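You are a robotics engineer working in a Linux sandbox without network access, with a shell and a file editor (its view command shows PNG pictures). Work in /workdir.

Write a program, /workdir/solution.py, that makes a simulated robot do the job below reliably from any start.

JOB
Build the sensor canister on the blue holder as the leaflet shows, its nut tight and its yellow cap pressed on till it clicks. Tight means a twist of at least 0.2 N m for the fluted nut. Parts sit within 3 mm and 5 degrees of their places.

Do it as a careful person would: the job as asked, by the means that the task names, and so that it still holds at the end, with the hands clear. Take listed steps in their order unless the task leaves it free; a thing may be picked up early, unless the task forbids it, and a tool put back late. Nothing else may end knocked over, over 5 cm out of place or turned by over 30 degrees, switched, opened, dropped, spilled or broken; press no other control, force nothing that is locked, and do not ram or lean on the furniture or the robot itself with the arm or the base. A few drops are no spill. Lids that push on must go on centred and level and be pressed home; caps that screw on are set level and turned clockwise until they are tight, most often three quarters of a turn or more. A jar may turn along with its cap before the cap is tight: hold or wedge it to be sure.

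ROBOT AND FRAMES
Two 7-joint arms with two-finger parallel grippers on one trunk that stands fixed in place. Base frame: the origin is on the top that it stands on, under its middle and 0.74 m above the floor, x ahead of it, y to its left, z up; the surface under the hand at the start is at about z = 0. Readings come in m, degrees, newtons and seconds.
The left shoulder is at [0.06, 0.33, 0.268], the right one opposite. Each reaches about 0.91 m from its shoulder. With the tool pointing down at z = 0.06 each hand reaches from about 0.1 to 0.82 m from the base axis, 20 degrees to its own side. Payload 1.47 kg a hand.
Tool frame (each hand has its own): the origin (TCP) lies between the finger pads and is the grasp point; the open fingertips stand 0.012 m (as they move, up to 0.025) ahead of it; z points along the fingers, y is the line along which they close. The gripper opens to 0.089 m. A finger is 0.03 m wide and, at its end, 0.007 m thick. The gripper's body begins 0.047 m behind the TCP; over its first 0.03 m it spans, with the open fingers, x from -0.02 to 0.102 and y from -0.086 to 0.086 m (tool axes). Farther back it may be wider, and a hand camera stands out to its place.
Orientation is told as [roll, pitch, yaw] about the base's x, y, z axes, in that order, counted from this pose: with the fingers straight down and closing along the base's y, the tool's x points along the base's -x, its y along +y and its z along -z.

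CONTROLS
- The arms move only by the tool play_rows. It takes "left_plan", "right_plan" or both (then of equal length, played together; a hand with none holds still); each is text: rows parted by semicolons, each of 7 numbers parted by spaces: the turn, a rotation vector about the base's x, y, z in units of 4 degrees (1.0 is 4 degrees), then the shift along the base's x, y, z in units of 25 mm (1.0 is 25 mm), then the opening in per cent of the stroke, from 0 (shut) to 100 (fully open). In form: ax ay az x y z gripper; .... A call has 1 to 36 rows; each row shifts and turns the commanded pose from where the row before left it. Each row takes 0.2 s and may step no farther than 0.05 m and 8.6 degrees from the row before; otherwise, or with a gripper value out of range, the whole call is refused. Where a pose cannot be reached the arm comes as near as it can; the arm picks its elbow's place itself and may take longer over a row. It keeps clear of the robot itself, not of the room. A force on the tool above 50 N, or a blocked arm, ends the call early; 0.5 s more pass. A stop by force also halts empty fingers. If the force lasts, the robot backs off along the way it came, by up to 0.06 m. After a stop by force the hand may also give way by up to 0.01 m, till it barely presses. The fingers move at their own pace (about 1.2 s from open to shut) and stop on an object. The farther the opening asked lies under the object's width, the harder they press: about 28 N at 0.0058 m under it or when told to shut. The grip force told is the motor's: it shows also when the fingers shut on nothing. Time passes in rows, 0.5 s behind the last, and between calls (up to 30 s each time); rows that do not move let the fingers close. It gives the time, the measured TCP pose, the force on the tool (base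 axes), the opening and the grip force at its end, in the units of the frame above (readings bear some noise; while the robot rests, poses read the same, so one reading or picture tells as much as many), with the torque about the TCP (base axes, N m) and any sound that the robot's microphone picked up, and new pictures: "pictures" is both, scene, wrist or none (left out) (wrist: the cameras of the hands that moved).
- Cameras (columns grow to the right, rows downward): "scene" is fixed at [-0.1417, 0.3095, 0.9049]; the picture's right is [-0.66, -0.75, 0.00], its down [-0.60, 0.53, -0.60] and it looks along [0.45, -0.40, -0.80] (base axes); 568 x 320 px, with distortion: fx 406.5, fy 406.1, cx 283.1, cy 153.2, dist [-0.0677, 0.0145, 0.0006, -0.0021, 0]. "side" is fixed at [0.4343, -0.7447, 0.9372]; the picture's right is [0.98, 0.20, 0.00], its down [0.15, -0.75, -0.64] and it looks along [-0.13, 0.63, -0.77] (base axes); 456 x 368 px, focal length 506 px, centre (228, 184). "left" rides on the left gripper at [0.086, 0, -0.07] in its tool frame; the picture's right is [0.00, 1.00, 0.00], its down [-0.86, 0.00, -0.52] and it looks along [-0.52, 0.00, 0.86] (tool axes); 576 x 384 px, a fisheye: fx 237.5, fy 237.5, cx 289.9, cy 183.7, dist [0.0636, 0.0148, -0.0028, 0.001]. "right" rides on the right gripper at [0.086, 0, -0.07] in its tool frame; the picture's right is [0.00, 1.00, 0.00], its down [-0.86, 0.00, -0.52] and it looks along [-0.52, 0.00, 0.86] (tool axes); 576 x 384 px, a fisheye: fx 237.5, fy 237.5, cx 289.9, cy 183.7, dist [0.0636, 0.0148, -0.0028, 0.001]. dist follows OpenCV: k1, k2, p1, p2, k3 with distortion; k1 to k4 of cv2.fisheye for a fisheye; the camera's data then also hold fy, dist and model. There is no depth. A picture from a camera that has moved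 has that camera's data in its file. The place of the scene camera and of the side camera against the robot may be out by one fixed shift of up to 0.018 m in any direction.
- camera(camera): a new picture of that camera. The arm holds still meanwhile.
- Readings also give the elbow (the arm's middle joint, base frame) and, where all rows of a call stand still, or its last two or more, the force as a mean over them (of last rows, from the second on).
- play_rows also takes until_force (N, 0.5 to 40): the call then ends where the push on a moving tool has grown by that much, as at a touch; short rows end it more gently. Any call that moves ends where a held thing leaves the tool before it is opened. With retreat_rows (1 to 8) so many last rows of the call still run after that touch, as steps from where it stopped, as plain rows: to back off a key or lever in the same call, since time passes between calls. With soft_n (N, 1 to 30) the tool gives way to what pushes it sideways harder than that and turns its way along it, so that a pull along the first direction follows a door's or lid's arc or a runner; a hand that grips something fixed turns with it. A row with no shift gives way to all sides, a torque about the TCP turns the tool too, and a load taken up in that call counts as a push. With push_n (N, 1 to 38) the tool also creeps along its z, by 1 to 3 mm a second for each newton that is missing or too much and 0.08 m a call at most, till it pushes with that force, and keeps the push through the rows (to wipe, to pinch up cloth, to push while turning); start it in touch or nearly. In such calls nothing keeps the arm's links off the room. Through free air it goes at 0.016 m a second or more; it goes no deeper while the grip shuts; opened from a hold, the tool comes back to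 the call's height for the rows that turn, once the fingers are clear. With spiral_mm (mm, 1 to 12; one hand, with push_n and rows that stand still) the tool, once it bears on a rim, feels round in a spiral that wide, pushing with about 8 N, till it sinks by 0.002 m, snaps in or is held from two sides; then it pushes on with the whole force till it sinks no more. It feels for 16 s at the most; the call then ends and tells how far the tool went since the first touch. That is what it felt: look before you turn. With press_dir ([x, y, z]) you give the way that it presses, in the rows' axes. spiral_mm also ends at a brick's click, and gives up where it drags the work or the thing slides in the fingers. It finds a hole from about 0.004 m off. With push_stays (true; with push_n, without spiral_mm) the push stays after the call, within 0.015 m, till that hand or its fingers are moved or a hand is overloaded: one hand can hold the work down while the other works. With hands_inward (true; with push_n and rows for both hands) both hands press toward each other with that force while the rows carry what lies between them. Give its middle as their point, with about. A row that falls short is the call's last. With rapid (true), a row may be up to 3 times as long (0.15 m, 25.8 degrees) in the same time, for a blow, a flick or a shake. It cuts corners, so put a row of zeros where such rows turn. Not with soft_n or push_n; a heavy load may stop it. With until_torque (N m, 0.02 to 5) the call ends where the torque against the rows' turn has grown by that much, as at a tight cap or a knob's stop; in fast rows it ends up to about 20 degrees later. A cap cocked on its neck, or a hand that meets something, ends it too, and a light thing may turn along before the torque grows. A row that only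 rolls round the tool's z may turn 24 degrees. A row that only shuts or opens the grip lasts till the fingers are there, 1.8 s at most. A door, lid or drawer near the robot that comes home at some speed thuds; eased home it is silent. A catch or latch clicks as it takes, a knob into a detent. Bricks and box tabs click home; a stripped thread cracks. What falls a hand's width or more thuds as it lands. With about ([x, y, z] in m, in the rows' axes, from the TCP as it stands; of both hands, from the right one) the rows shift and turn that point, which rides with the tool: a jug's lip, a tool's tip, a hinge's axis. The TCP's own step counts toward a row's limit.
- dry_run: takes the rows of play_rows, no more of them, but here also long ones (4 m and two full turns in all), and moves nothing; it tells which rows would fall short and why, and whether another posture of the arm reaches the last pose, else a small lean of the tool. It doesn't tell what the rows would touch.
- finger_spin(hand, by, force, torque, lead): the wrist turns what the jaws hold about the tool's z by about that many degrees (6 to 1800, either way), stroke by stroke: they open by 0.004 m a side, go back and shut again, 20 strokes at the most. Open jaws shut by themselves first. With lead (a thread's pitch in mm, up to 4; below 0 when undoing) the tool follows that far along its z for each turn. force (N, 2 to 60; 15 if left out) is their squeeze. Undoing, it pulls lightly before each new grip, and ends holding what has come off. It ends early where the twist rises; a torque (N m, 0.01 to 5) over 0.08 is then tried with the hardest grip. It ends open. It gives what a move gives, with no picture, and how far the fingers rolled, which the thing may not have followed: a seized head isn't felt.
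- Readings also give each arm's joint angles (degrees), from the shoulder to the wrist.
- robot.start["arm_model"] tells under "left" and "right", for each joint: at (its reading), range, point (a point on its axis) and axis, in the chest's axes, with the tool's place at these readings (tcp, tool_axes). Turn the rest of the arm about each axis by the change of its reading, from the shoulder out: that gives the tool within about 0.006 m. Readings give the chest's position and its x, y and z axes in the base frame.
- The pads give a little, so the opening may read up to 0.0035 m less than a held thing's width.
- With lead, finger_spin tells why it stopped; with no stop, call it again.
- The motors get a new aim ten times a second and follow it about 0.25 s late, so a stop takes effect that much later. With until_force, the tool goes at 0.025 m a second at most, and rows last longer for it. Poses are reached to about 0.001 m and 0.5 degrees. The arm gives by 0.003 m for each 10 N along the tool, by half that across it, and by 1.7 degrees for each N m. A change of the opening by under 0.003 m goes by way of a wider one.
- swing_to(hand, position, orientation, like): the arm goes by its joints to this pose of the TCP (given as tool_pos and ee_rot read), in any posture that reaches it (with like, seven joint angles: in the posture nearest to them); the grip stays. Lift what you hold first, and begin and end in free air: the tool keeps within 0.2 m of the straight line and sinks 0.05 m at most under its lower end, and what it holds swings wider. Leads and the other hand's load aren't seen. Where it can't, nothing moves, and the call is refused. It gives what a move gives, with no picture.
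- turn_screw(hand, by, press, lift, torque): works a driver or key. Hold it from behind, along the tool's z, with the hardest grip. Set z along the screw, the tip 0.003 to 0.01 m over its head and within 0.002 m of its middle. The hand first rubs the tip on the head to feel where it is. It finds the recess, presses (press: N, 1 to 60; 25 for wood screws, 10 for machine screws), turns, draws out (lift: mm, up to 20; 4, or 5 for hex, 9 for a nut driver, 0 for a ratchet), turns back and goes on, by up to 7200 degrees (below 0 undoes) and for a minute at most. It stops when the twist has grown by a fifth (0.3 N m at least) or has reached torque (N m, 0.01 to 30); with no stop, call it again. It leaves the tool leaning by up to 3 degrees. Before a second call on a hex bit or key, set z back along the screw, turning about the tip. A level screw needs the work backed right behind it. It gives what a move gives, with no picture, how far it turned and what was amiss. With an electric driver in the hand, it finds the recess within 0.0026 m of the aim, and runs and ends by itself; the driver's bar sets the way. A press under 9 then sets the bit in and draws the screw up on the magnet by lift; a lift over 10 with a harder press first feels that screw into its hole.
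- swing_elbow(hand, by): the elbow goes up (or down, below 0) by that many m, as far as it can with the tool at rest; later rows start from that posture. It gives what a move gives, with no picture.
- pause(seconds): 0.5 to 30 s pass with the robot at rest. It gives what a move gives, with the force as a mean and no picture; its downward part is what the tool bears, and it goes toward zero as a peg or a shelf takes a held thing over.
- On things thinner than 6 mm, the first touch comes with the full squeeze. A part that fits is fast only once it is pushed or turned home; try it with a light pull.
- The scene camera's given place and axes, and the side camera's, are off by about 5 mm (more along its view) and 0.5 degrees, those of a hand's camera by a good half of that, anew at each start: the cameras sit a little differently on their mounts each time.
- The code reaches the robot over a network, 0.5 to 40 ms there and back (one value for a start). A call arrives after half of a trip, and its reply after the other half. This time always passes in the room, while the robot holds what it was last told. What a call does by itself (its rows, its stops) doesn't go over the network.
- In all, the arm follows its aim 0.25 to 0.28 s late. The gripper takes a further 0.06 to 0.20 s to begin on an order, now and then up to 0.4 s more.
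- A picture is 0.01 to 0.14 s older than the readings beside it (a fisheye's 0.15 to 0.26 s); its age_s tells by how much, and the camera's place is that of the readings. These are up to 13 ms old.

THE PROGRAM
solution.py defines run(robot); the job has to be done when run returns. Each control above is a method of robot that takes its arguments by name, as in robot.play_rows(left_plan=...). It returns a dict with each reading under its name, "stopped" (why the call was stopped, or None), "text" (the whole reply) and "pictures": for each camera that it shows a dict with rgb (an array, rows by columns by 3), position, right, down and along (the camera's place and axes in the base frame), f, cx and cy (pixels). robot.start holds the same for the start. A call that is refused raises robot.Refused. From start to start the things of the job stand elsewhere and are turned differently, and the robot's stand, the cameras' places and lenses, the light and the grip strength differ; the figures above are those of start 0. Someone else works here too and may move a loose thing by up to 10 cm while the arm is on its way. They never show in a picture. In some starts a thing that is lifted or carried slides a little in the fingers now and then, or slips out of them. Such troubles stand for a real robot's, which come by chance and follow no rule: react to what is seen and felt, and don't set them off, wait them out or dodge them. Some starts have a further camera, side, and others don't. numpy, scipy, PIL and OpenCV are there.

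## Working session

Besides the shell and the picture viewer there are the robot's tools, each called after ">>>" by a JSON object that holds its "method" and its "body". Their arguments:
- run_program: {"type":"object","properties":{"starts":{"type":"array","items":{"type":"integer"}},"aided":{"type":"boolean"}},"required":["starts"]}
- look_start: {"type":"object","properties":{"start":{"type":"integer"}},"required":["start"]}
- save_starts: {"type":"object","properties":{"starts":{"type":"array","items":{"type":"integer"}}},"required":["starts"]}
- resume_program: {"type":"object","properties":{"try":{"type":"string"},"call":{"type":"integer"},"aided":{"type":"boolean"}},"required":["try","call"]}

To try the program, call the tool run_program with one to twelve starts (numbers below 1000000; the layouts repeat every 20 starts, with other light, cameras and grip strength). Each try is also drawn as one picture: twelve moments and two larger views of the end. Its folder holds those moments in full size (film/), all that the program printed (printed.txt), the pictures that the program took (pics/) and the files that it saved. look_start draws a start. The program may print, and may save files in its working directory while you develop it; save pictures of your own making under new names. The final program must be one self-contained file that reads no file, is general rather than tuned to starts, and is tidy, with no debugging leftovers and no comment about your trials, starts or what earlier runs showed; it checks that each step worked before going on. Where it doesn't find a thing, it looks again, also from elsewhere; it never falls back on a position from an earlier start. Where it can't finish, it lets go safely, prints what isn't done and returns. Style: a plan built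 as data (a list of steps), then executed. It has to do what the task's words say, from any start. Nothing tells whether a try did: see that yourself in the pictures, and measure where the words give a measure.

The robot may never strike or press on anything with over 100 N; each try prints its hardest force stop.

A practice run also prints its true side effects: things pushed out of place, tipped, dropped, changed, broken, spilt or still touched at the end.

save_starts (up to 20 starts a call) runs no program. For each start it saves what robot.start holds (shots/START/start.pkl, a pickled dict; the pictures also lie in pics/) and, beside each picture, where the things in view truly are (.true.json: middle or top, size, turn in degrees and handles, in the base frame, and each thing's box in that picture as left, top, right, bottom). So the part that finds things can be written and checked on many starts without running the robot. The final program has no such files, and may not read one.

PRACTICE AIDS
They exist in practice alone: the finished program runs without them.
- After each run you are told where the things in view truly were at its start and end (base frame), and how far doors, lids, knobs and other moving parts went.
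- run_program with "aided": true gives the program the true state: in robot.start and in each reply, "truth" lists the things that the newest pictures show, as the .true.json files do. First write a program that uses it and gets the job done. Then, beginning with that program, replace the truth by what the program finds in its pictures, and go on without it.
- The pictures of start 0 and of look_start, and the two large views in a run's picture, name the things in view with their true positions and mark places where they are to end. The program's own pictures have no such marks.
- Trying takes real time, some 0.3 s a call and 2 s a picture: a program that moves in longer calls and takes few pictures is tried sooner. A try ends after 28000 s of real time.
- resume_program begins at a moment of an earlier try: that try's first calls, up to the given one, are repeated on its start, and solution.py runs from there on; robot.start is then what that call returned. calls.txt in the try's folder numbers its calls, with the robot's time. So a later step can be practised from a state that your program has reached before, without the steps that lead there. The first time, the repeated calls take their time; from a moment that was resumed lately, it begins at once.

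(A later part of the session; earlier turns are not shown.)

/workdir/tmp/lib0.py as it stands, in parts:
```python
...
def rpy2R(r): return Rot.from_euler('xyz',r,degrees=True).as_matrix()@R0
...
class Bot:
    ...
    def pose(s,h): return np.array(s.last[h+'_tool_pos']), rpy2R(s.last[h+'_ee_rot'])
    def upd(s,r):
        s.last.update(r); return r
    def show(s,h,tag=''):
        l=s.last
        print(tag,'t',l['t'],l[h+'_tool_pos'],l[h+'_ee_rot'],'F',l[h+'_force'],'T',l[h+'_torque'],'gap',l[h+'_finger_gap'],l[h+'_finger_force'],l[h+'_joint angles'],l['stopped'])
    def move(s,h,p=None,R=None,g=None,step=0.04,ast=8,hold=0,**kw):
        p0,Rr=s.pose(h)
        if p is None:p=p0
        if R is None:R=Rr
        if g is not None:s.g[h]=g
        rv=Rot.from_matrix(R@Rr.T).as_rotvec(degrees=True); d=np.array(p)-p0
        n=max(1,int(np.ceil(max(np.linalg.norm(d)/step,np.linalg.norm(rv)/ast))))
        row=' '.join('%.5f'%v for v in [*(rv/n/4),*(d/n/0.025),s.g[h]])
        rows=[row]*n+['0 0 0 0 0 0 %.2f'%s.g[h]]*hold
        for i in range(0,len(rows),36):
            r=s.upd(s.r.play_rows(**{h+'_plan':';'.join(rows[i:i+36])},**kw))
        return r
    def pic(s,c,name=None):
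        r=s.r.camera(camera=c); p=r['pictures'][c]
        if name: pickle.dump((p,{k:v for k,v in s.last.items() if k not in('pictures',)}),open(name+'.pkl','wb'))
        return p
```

View /workdir/tmp/v.png

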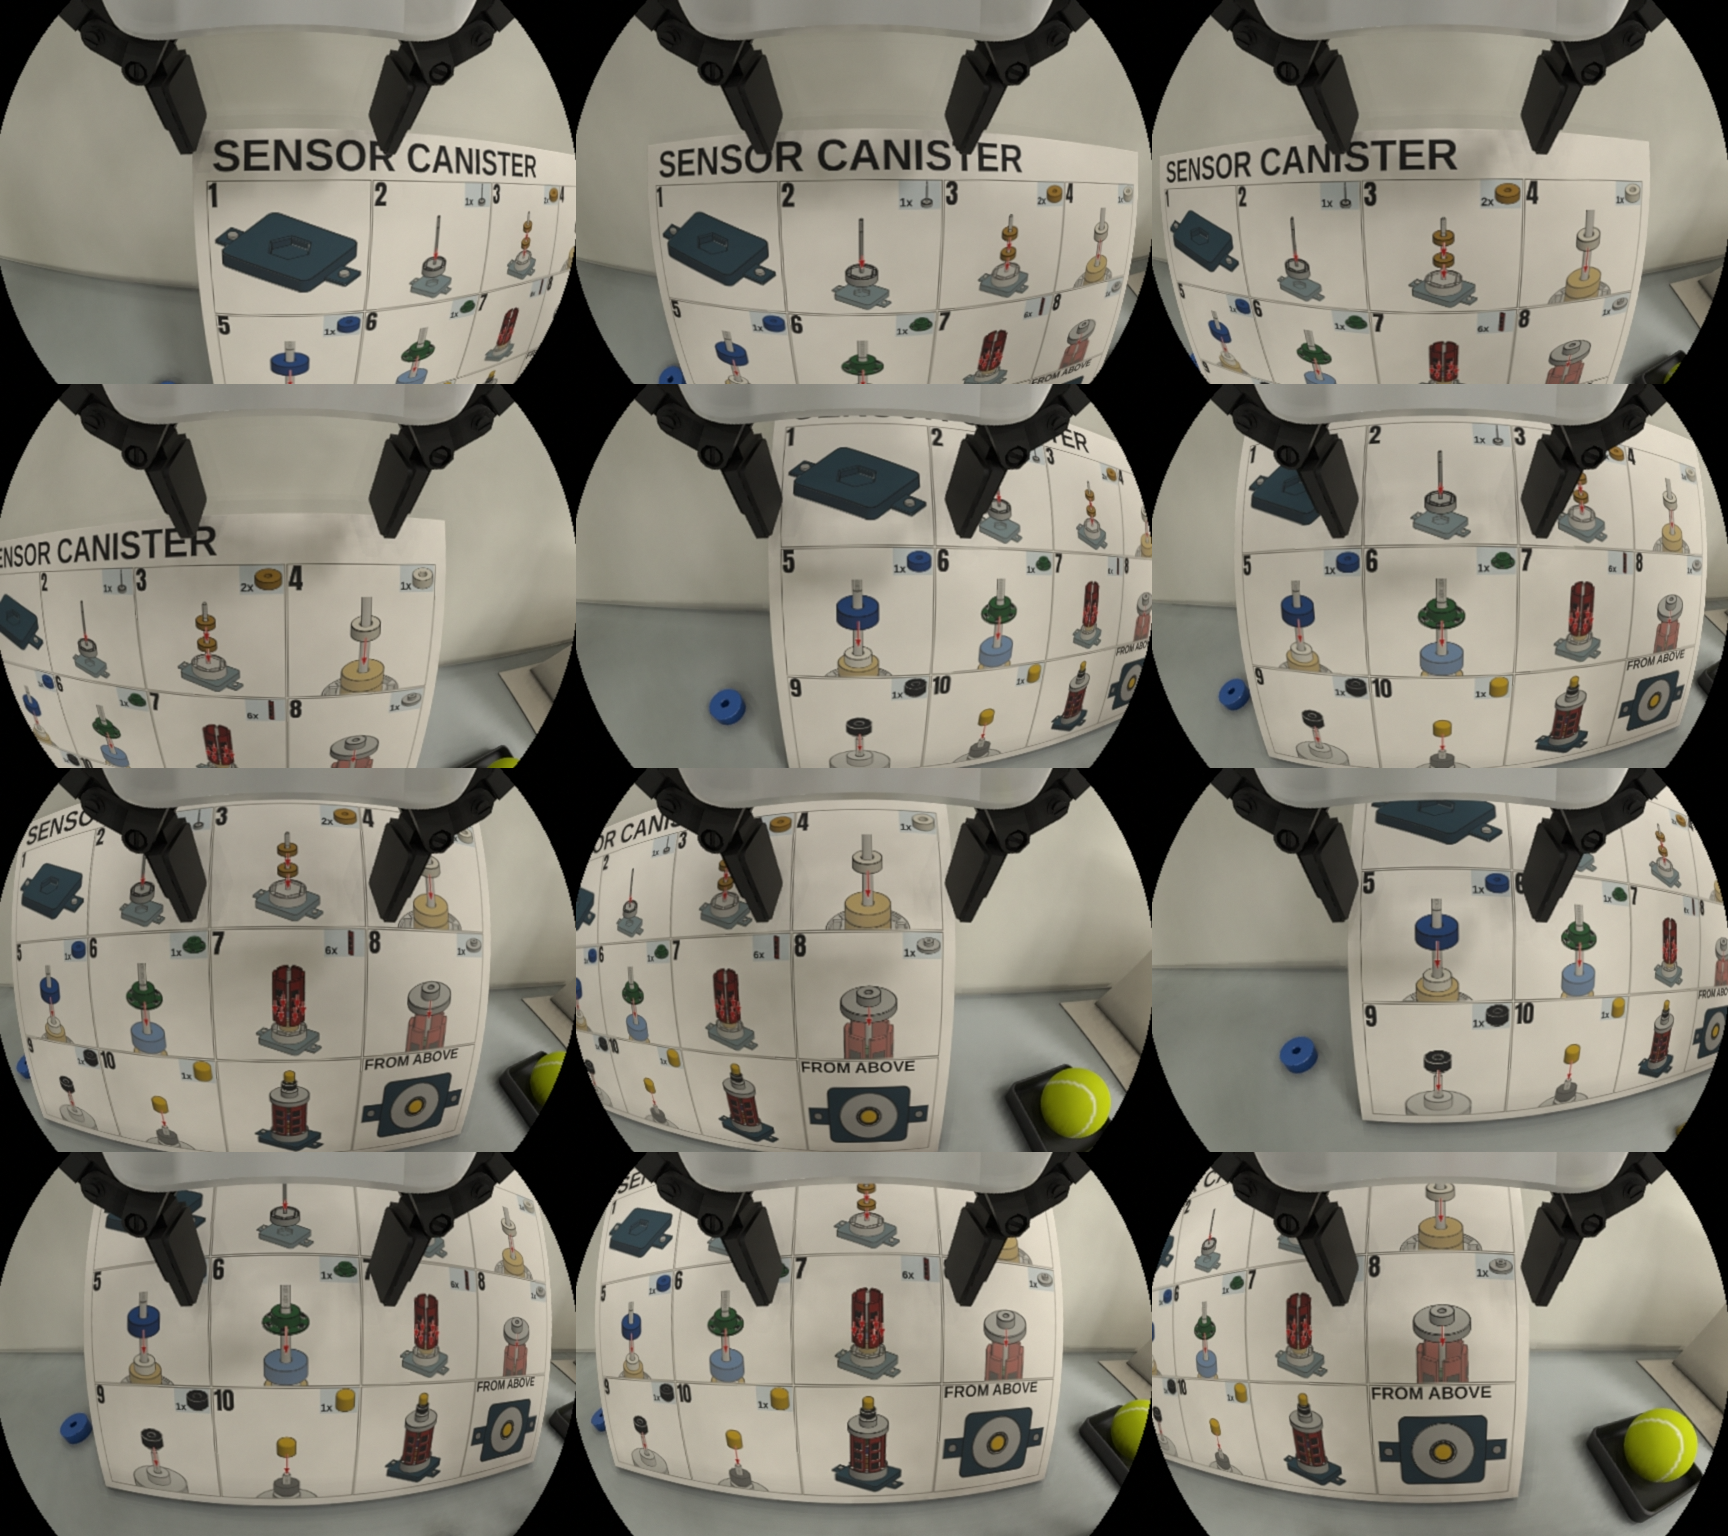

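```bash
cd /workdir; cat > tmp/c.py <<'E'
import pickle, numpy as np, cv2
ims=[pickle.load(open(f'runs/003_start2/l_{i}.pkl','rb'))[0]['rgb'][::-1,::-1] for i in range(12)]
def cr(i,x,y,w=130,h=130): return cv2.resize(ims[i][y:y+h,x:x+w],None,fx=4,fy=4,interpolation=cv2.INTER_CUBIC)
M=np.vstack([np.hstack([cr(1,220,185),cr(2,225,185),cr(6,225,160)]),np.hstack([cr(10,225,225),cr(7,225,165),cr(9,220,110)])])
cv2.imwrite('tmp/v.png',M[...,::-1])
E
python3 tmp/c.py
```

```text
(no output)
```

View /workdir/tmp/v.png

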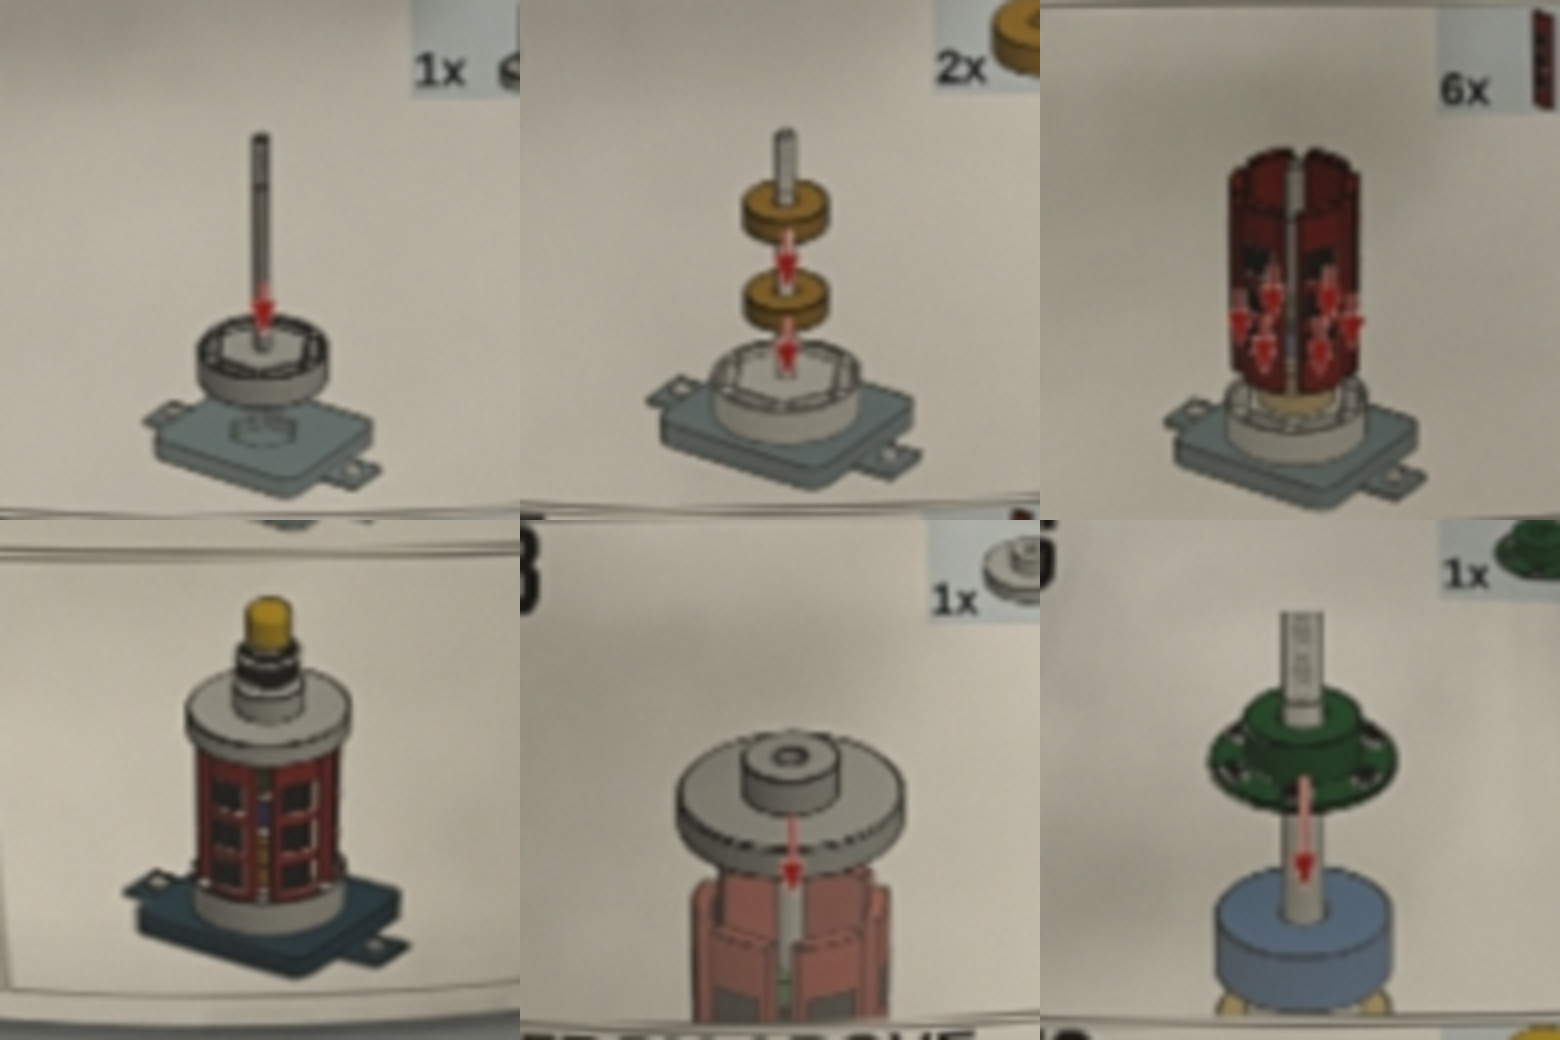

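```bash
cd /workdir; python3 - <<'E'
s=open('tmp/lib0.py').read()
s=s.replace("s.n=0\n","s.n=0\n        s.cmd={h:s.pose(h) for h in ('left','right')}\n")
s=s.replace("p0,Rr=s.pose(h)\n","p0,Rr=s.cmd[h]\n")
s=s.replace("        return r\n    def pic","        s.cmd[h]=s.pose(h) if r['stopped'] else (np.array(p,float),R)\n        return r\n    def pic")
open('tmp/lib0.py','w').write(s)
E
cat tmp/lib0.py > solution.py; cat >> solution.py <<'E'
CAM=np.array([0.086,0,-0.07])
def run(robot):
    b=Bot(robot)
    def view(h,name,tgt,rpy,dist,ang=-5,via=0.25):
        R=rpy2R(rpy)
        a=np.radians(31.2+ang)
        d=R@np.array([-np.sin(a),0,np.cos(a)])
        p=np.array(tgt)-d*dist-R@CAM
        if via:
            q=b.cmd[h][0].copy(); q[2]=max(q[2],via); b.move(h,q)
            b.move(h,[p[0],p[1],max(via,p[2])],R)
        b.move(h,p,R,hold=3); b.show(h,name+str(p.round(4)))
        b.pic(h,name)
    h='left'
    view(h,'hold0',[0.30,-0.10,0.01],[0,0,0],0.16,-10)
    view(h,'hold1',[0.30,-0.10,0.01],[0,0,0],0.115,-15,0)
    view(h,'board0',[0.372,-0.073,0.01],[0,0,-30],0.105,-5)
    view(h,'disc0',[0.364,0.076,0.01],[0,0,0],0.105,-5)
    view(h,'bat0',[0.532,0.192,0.01],[0,0,0],0.105,-5)
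    view(h,'spacer0',[0.183,0.127,0.01],[0,0,0],0.105,-5)
    view(h,'foot0',[0.209,-0.03,0.02],[0,0,0],0.22,-31)
    view(h,'foot1',[0.209,-0.03,0.02],[0,0,-90],0.22,-31)
    view(h,'foot2',[0.209,-0.03,0.157],[0,0,-90],0.11,-5)
    view(h,'foot3',[0.209,-0.03,0.1],[0,-30,-90],0.16,-5)
    b.move(h,[0.3,0.1,0.3]); b.move(h,[0.35,0.3,0.3],rpy2R([0,0,0]))
    h='right'
    view(h,'lid0',[0.229,-0.415,0.01],[0,0,0],0.12,-5)
    view(h,'nut0',[0.209,-0.225,0.01],[0,0,0],0.105,-5)
    view(h,'rack0',[0.372,-0.305,0.10],[0,0,0],0.13,-10)
    view(h,'rack1',[0.372,-0.305,0.10],[0,0,0],0.13,-31)
    view(h,'rack2',[0.342,-0.305,0.06],[0,-25,0],0.16,-0)
    view(h,'rack3',[0.372,-0.305,0.10],[0,0,90],0.13,-10)
    view(h,'cap0',[0.427,-0.161,0.01],[0,0,0],0.16,-5)
E
```

```text
(no output)
```

>>> {"method": "run_program", "body": {"starts": [2], "aided": true}}

```text
start 2: the program ran to its end; ended at 92 s after 68 calls; force stops 0; side effects: none; picture: runs/004_start2/film.png
truly, at the start (base frame, m): canister foot middle [0.209, -0.03, 0.079], turned -70.0 degrees; ballast disc middle [0.364, 0.076, 0.006], turned 13.0 degrees; ballast disc middle [0.291, 0.215, 0.006], turned -37.0 degrees; nylon spacer middle [0.183, 0.127, 0.005], turned -40.0 degrees; ring battery middle [0.532, 0.192, 0.007], turned -3.0 degrees; logger board middle [0.372, -0.073, 0.006], turned 118.0 degrees; force stave middle [0.342, -0.25, 0.054], turned -90.0 degrees; force stave middle [0.342, -0.305, 0.054], turned -90.0 degrees; force stave middle [0.342, -0.36, 0.054], turned -90.0 degrees; force stave middle [0.402, -0.25, 0.054], turned -90.0 degrees; force stave middle [0.402, -0.305, 0.054], turned -90.0 degrees; force stave middle [0.402, -0.36, 0.054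], turned -90.0 degrees; canister lid middle [0.229, -0.415, 0.012], turned 28.0 degrees; fluted nut middle [0.209, -0.225, 0.008], turned 119.0 degrees; marker cap middle [0.427, -0.161, 0.008], turned -110.0 degrees; leaflet middle [0.574, -0.095, 0.133], turned -89.0 degrees
truly, at the end (base frame, m): canister foot middle [0.209, -0.03, 0.079], turned -70.0 degrees; ballast disc middle [0.364, 0.076, 0.006], turned 13.0 degrees; ballast disc middle [0.291, 0.215, 0.006], turned -37.0 degrees; nylon spacer middle [0.183, 0.127, 0.005], turned -40.0 degrees; ring battery middle [0.532, 0.192, 0.007], turned -3.0 degrees; logger board middle [0.372, -0.073, 0.006], turned 118.0 degrees; force stave middle [0.342, -0.25, 0.054], turned -90.0 degrees; force stave middle [0.342, -0.305, 0.054], turned -90.0 degrees; force stave middle [0.342, -0.36, 0.054], turned -90.0 degrees; force stave middle [0.402, -0.25, 0.054], turned -90.0 degrees; force stave middle [0.402, -0.305, 0.054], turned -90.0 degrees; force stave middle [0.402, -0.36, 0.054], turned -90.0 degrees; canister lid middle [0.229, -0.415, 0.012], turned 28.0 degrees; fluted nut middle [0.209, -0.225, 0.008], turned 119.0 degrees; marker cap middle [0.427, -0.161, 0.008], turned -110.0 degrees; leaflet middle [0.582, -0.105, 0.133], turned -92.0 degrees
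 13.0, 0.8, 138.1, 0.0, 29.0, -143.6] None
bat0[0.5716 0.192  0.0342] t 22.4 [0.5721, 0.1934, 0.0343] [-0.1, 0.2, -0.1] F [-0.2, -0.3, 0.6] T [-0.02, 0.01, 0.01] gap 0.0888 0.0 [22.2, 27.9, -7.6, 114.3, 5.9, 38.4, -169.3] None
spacer0[0.2226 0.127  0.0342] t 29.7 [0.2238, 0.1265, 0.0351] [-0.1, 0.0, -0.1] F [0.0, -0.4, -0.7] T [-0.02, 0.02, -0.02] gap 0.0888 0.1 [40.2, -14.9, 13.4, 170.9, 8.7, 23.8, -134.8] None
foot0[ 0.2942 -0.03    0.17  ] t 35.5 [0.2949, -0.0288, 0.1708] [-0.1, 0.0, -0.1] F [0.2, -0.5, 0.2] T [0.0, 0.01, 0.03] gap 0.0888 0.1 [38.3, -3.9, 18.3, 131.0, 1.6, 52.6, -124.6] None
foot1[ 0.209  -0.1152  0.17  ] t 43.7 [0.2095, -0.1138, 0.1702] [0.1, 0.2, -90.0] F [-0.3, -0.2, 0.0] T [0.04, -0.03, -0.03] gap 0.0888 0.1 [173.1, -43.6, -88.0, 119.2, -47.0, 70.7, -164.5] None
foot2[ 0.209  -0.0674  0.1857] t 47.3 [0.2096, -0.0673, 0.1868] [0.1, 0.0, -90.0] F [0.0, 0.3, 0.1] T [-0.01, -0.05, 0.0] gap 0.0888 0.0 [159.4, -44.9, -76.7, 127.1, -46.1, 72.7, -165.0] None
foot3[ 0.209  -0.0065  0.1714] t 51.1 [0.2082, -0.0064, 0.1696] [-0.2, -30.0, -89.8] F [-0.5, 0.3, -0.7] T [-0.01, -0.01, 0.02] gap 0.0888 0.0 [123.7, -71.2, -69.6, 159.9, -73.9, 50.3, -161.2] None
lid0[ 0.262  -0.415   0.0477] t 60.4 [0.2618, -0.414, 0.0478] [0.0, 0.0, 0.0] F [-0.2, -0.2, 0.8] T [0.0, 0.01, -0.02] gap 0.0886 0.1 [-42.3, -31.9, 29.8, 177.8, 28.2, 33.9, 139.7] None
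nut0[ 0.2486 -0.225   0.0342] t 65.3 [0.2497, -0.2264, 0.1179] [-0.1, 0.1, -0.1] F [0.3, -0.6, 0.2] T [0.01, 0.01, -0.03] gap 0.0886 0.0 [-21.0, -71.0, 53.8, 169.6, 51.3, 77.3, 167.7] None
rack0[ 0.411  -0.305   0.1512] t 70.6 [0.4091, -0.3048, 0.2359] [0.0, 0.0, 0.0] F [0.2, 0.4, 0.5] T [0.02, 0.04, -0.02] gap 0.0886 0.0 [-61.5, -43.8, 53.1, 136.4, 34.7, 76.3, 153.1] None
rack1[ 0.4575 -0.305   0.16  ] t 74.6 [0.4569, -0.3056, 0.243] [0.0, 0.0, -0.1] F [0.3, -0.7, 0.1] T [0.0, -0.01, -0.02] gap 0.0886 0.0 [-69.4, -34.8, 61.1, 127.6, 31.4, 73.6, 157.0] None
rack2[ 0.3166 -0.305   0.1219] t 79.2 [0.3162, -0.3064, 0.2066] [0.1, -25.0, 0.0] F [-0.5, 0.0, 0.5] T [-0.04, 0.0, -0.02] gap 0.0886 0.1 [-35.9, -89.3, 38.3, 172.7, 51.8, 73.8, 147.3] None
rack3[ 0.372  -0.266   0.1512] t 85.3 [0.3717, -0.2664, 0.2368] [-0.1, -0.2, 90.1] F [0.1, 0.1, 0.2] T [0.01, -0.02, 0.0] gap 0.0886 0.0 [-25.7, -36.3, 31.3, 143.0, 19.3, 70.1, 83.6] None
cap0[ 0.4424 -0.161   0.0836] t 91.7 [0.4415, -0.16, 0.168] [0.0, 0.1, 0.1] F [0.2, -0.1, -0.5] T [0.02, 0.02, -0.02] gap 0.0886 0.0 [-66.2, -47.7, 77.9, 129.6, 49.5, 72.0, 166.0] None
```

```bash
cd /workdir; cat > tmp/mont.py <<'E'
import pickle, numpy as np, cv2, sys
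d=sys.argv[1]; cols=int(sys.argv[2]); names=sys.argv[3:]
ims=[]
for n in names:
    im=pickle.load(open(f'{d}/{n}.pkl','rb'))[0]['rgb'].copy(); cv2.putText(im,n,(5,15),0,0.5,(255,255,0),1); ims.append(im)
while len(ims)%cols: ims.append(ims[0]*0)
M=np.vstack([np.hstack(ims[i:i+cols]) for i in range(0,len(ims),cols)])
cv2.imwrite('tmp/v.png',M[...,::-1])
E
python3 tmp/mont.py runs/004_start2 3 hold0 hold1 board0 disc0 bat0 spacer0 foot0 foot1 foot2 foot3 lid0 nut0; head -c 1200 runs/004_start2/printed.txt
```

```text
hold0[ 0.3281 -0.1     0.0892] t 4.1 [0.3272, -0.1, 0.0882] [0.0, 0.0, 0.0] F [-0.7, 0.4, -0.6] T [-0.02, -0.01, 0.02] gap 0.0888 0.1 [48.9, 17.9, 9.6, 119.0, -4.3, 43.4, -118.8] None
hold1[ 0.3539 -0.1     0.0504] t 5.6 [0.3554, -0.0997, 0.0498] [0.0, 0.0, 0.0] F [0.1, -0.3, -0.3] T [-0.01, 0.01, 0.02] gap 0.0888 0.0 [49.0, 24.5, 6.8, 116.4, -4.4, 39.3, -121.4] None
board0[ 0.4063 -0.0928  0.0342] t 11.0 [0.4065, -0.0922, 0.0353] [-0.1, 0.1, -30.0] F [0.5, 0.8, -0.4] T [0.0, 0.01, 0.02] gap 0.0888 0.1 [43.3, 30.2, 7.8, 110.2, -5.9, 40.0, -155.4] None
disc0[0.4036 0.076  0.0342] t 16.6 [0.4018, 0.0759, 0.0323] [-0.1, 0.2, -0.1] F [0.3, 0.0, -1.3] T [0.0, -0.04, -0.01] gap 0.0888 0.0 [35.8, 13.0, 0.8, 138.1, 0.0, 29.0, -143.6] None
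bat0[0.5716 0.192  0.0342] t 22.4 [0.5721, 0.1934, 0.0343] [-0.1, 0.2, -0.1] F [-0.2, -0.3, 0.6] T [-0.02, 0.01, 0.01] gap 0.0888 0.0 [22.2, 27.9, -7.6, 114.3, 5.9, 38.4, -169.3] None
spacer0[0.2226 0.127  0.0342] t 29.7 [0.2238, 0.1265, 0.0351] [-0.1, 0.0, -0.1] F [0.0, -0.4, -0.7] T [-0.02, 0.02, -0.02] gap 0.0888 0.1 [40.2, -14.9, 13.4, 170.9, 8.7, 23.8, -134.8] None
foot0[ 0.2942 -0.03    0.17  ] t 35.5 [0.2949, -0.0288, 0.1708] [-0.1, 0.0, -0.1] F [0
```

View /workdir/tmp/v.png

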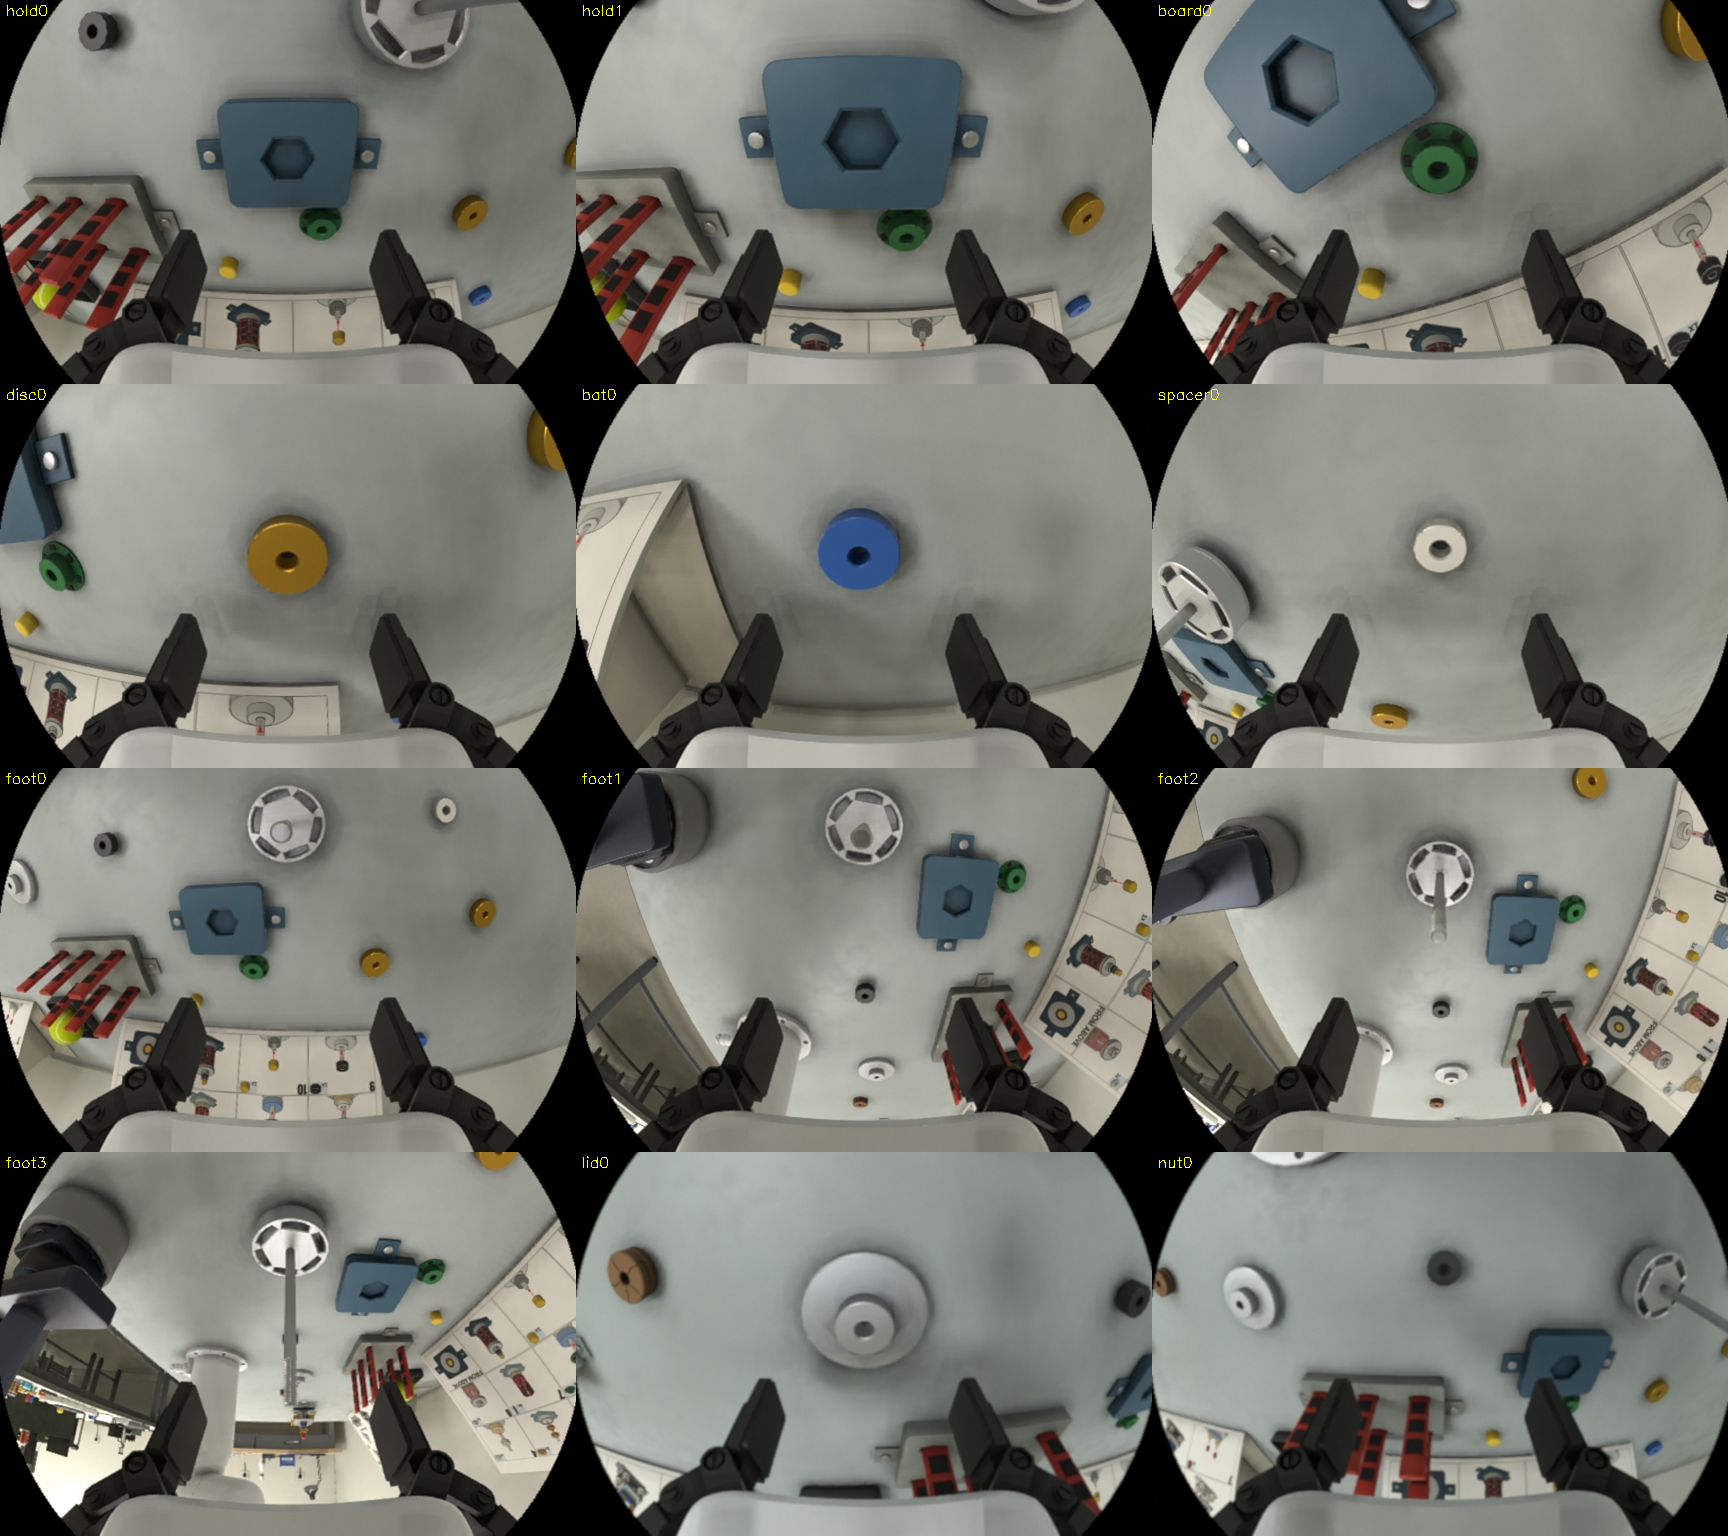

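```bash
cd /workdir; cat > tmp/crop.py <<'E'
import pickle, numpy as np, cv2, sys
# usage: dir cols scale w h name:x:y ...
d=sys.argv[1]; cols=int(sys.argv[2]); sc=float(sys.argv[3]); w=int(sys.argv[4]); h=int(sys.argv[5])
ims=[]
for a in sys.argv[6:]:
    n,x,y=a.split(':'); x=int(x); y=int(y)
    im=pickle.load(open(f'{d}/{n}.pkl','rb'))[0]['rgb'] if not n.endswith('png') else cv2.imread(f'{d}/{n}')[...,::-1]
    im=cv2.copyMakeBorder(np.ascontiguousarray(im),h,h,w,w,0)
    im=cv2.resize(im[y+h-h//2:y+2*h-h//2,x+w-w//2:x+2*w-w//2],None,fx=sc,fy=sc,interpolation=cv2.INTER_CUBIC); cv2.putText(im,n,(5,15),0,0.5,(255,255,0),1); ims.append(im)
while len(ims)%cols: ims.append(ims[0]*0)
M=np.vstack([np.hstack(ims[i:i+cols]) for i in range(0,len(ims),cols)])
cv2.imwrite('tmp/v.png',M[...,::-1])
E
python3 tmp/crop.py runs/004_start2 3 4 130 130 foot0:287:60 foot1:287:60 foot3:290:100 foot3:290:210 hold1:287:140 rack2:287:150
```

```text
(no output)
```

View /workdir/tmp/v.png

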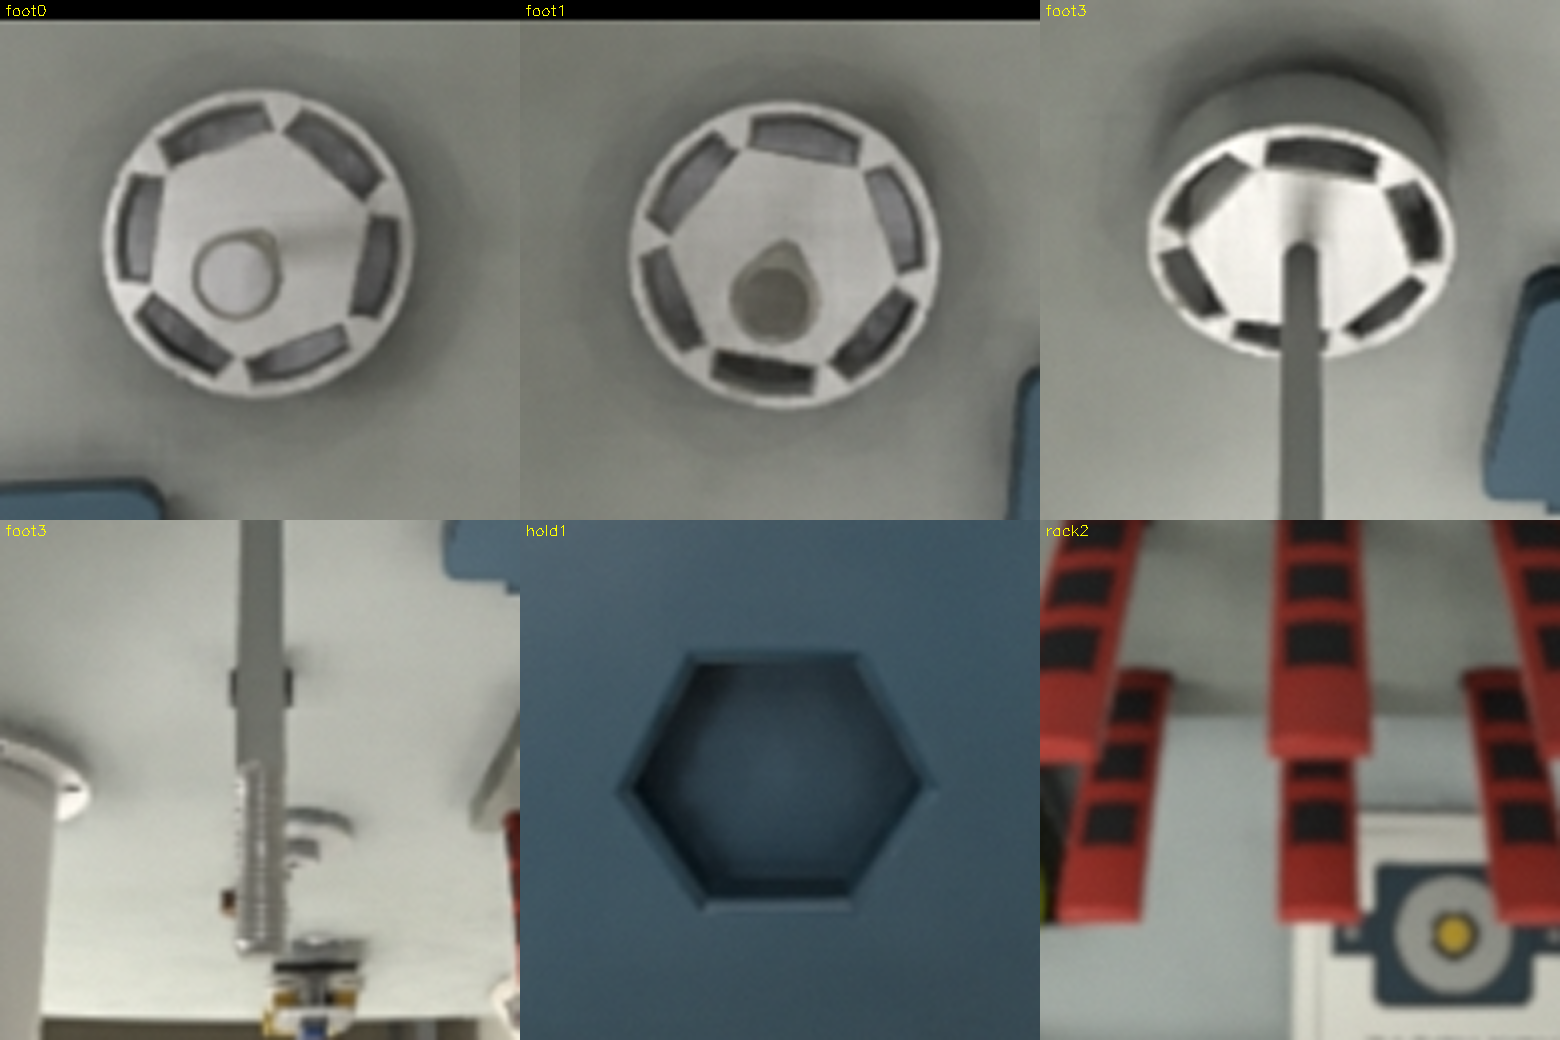

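```bash
cd /workdir; python3 tmp/mont.py runs/004_start2 3 rack0 rack1 rack2 rack3 cap0
```

```text
(no output)
```

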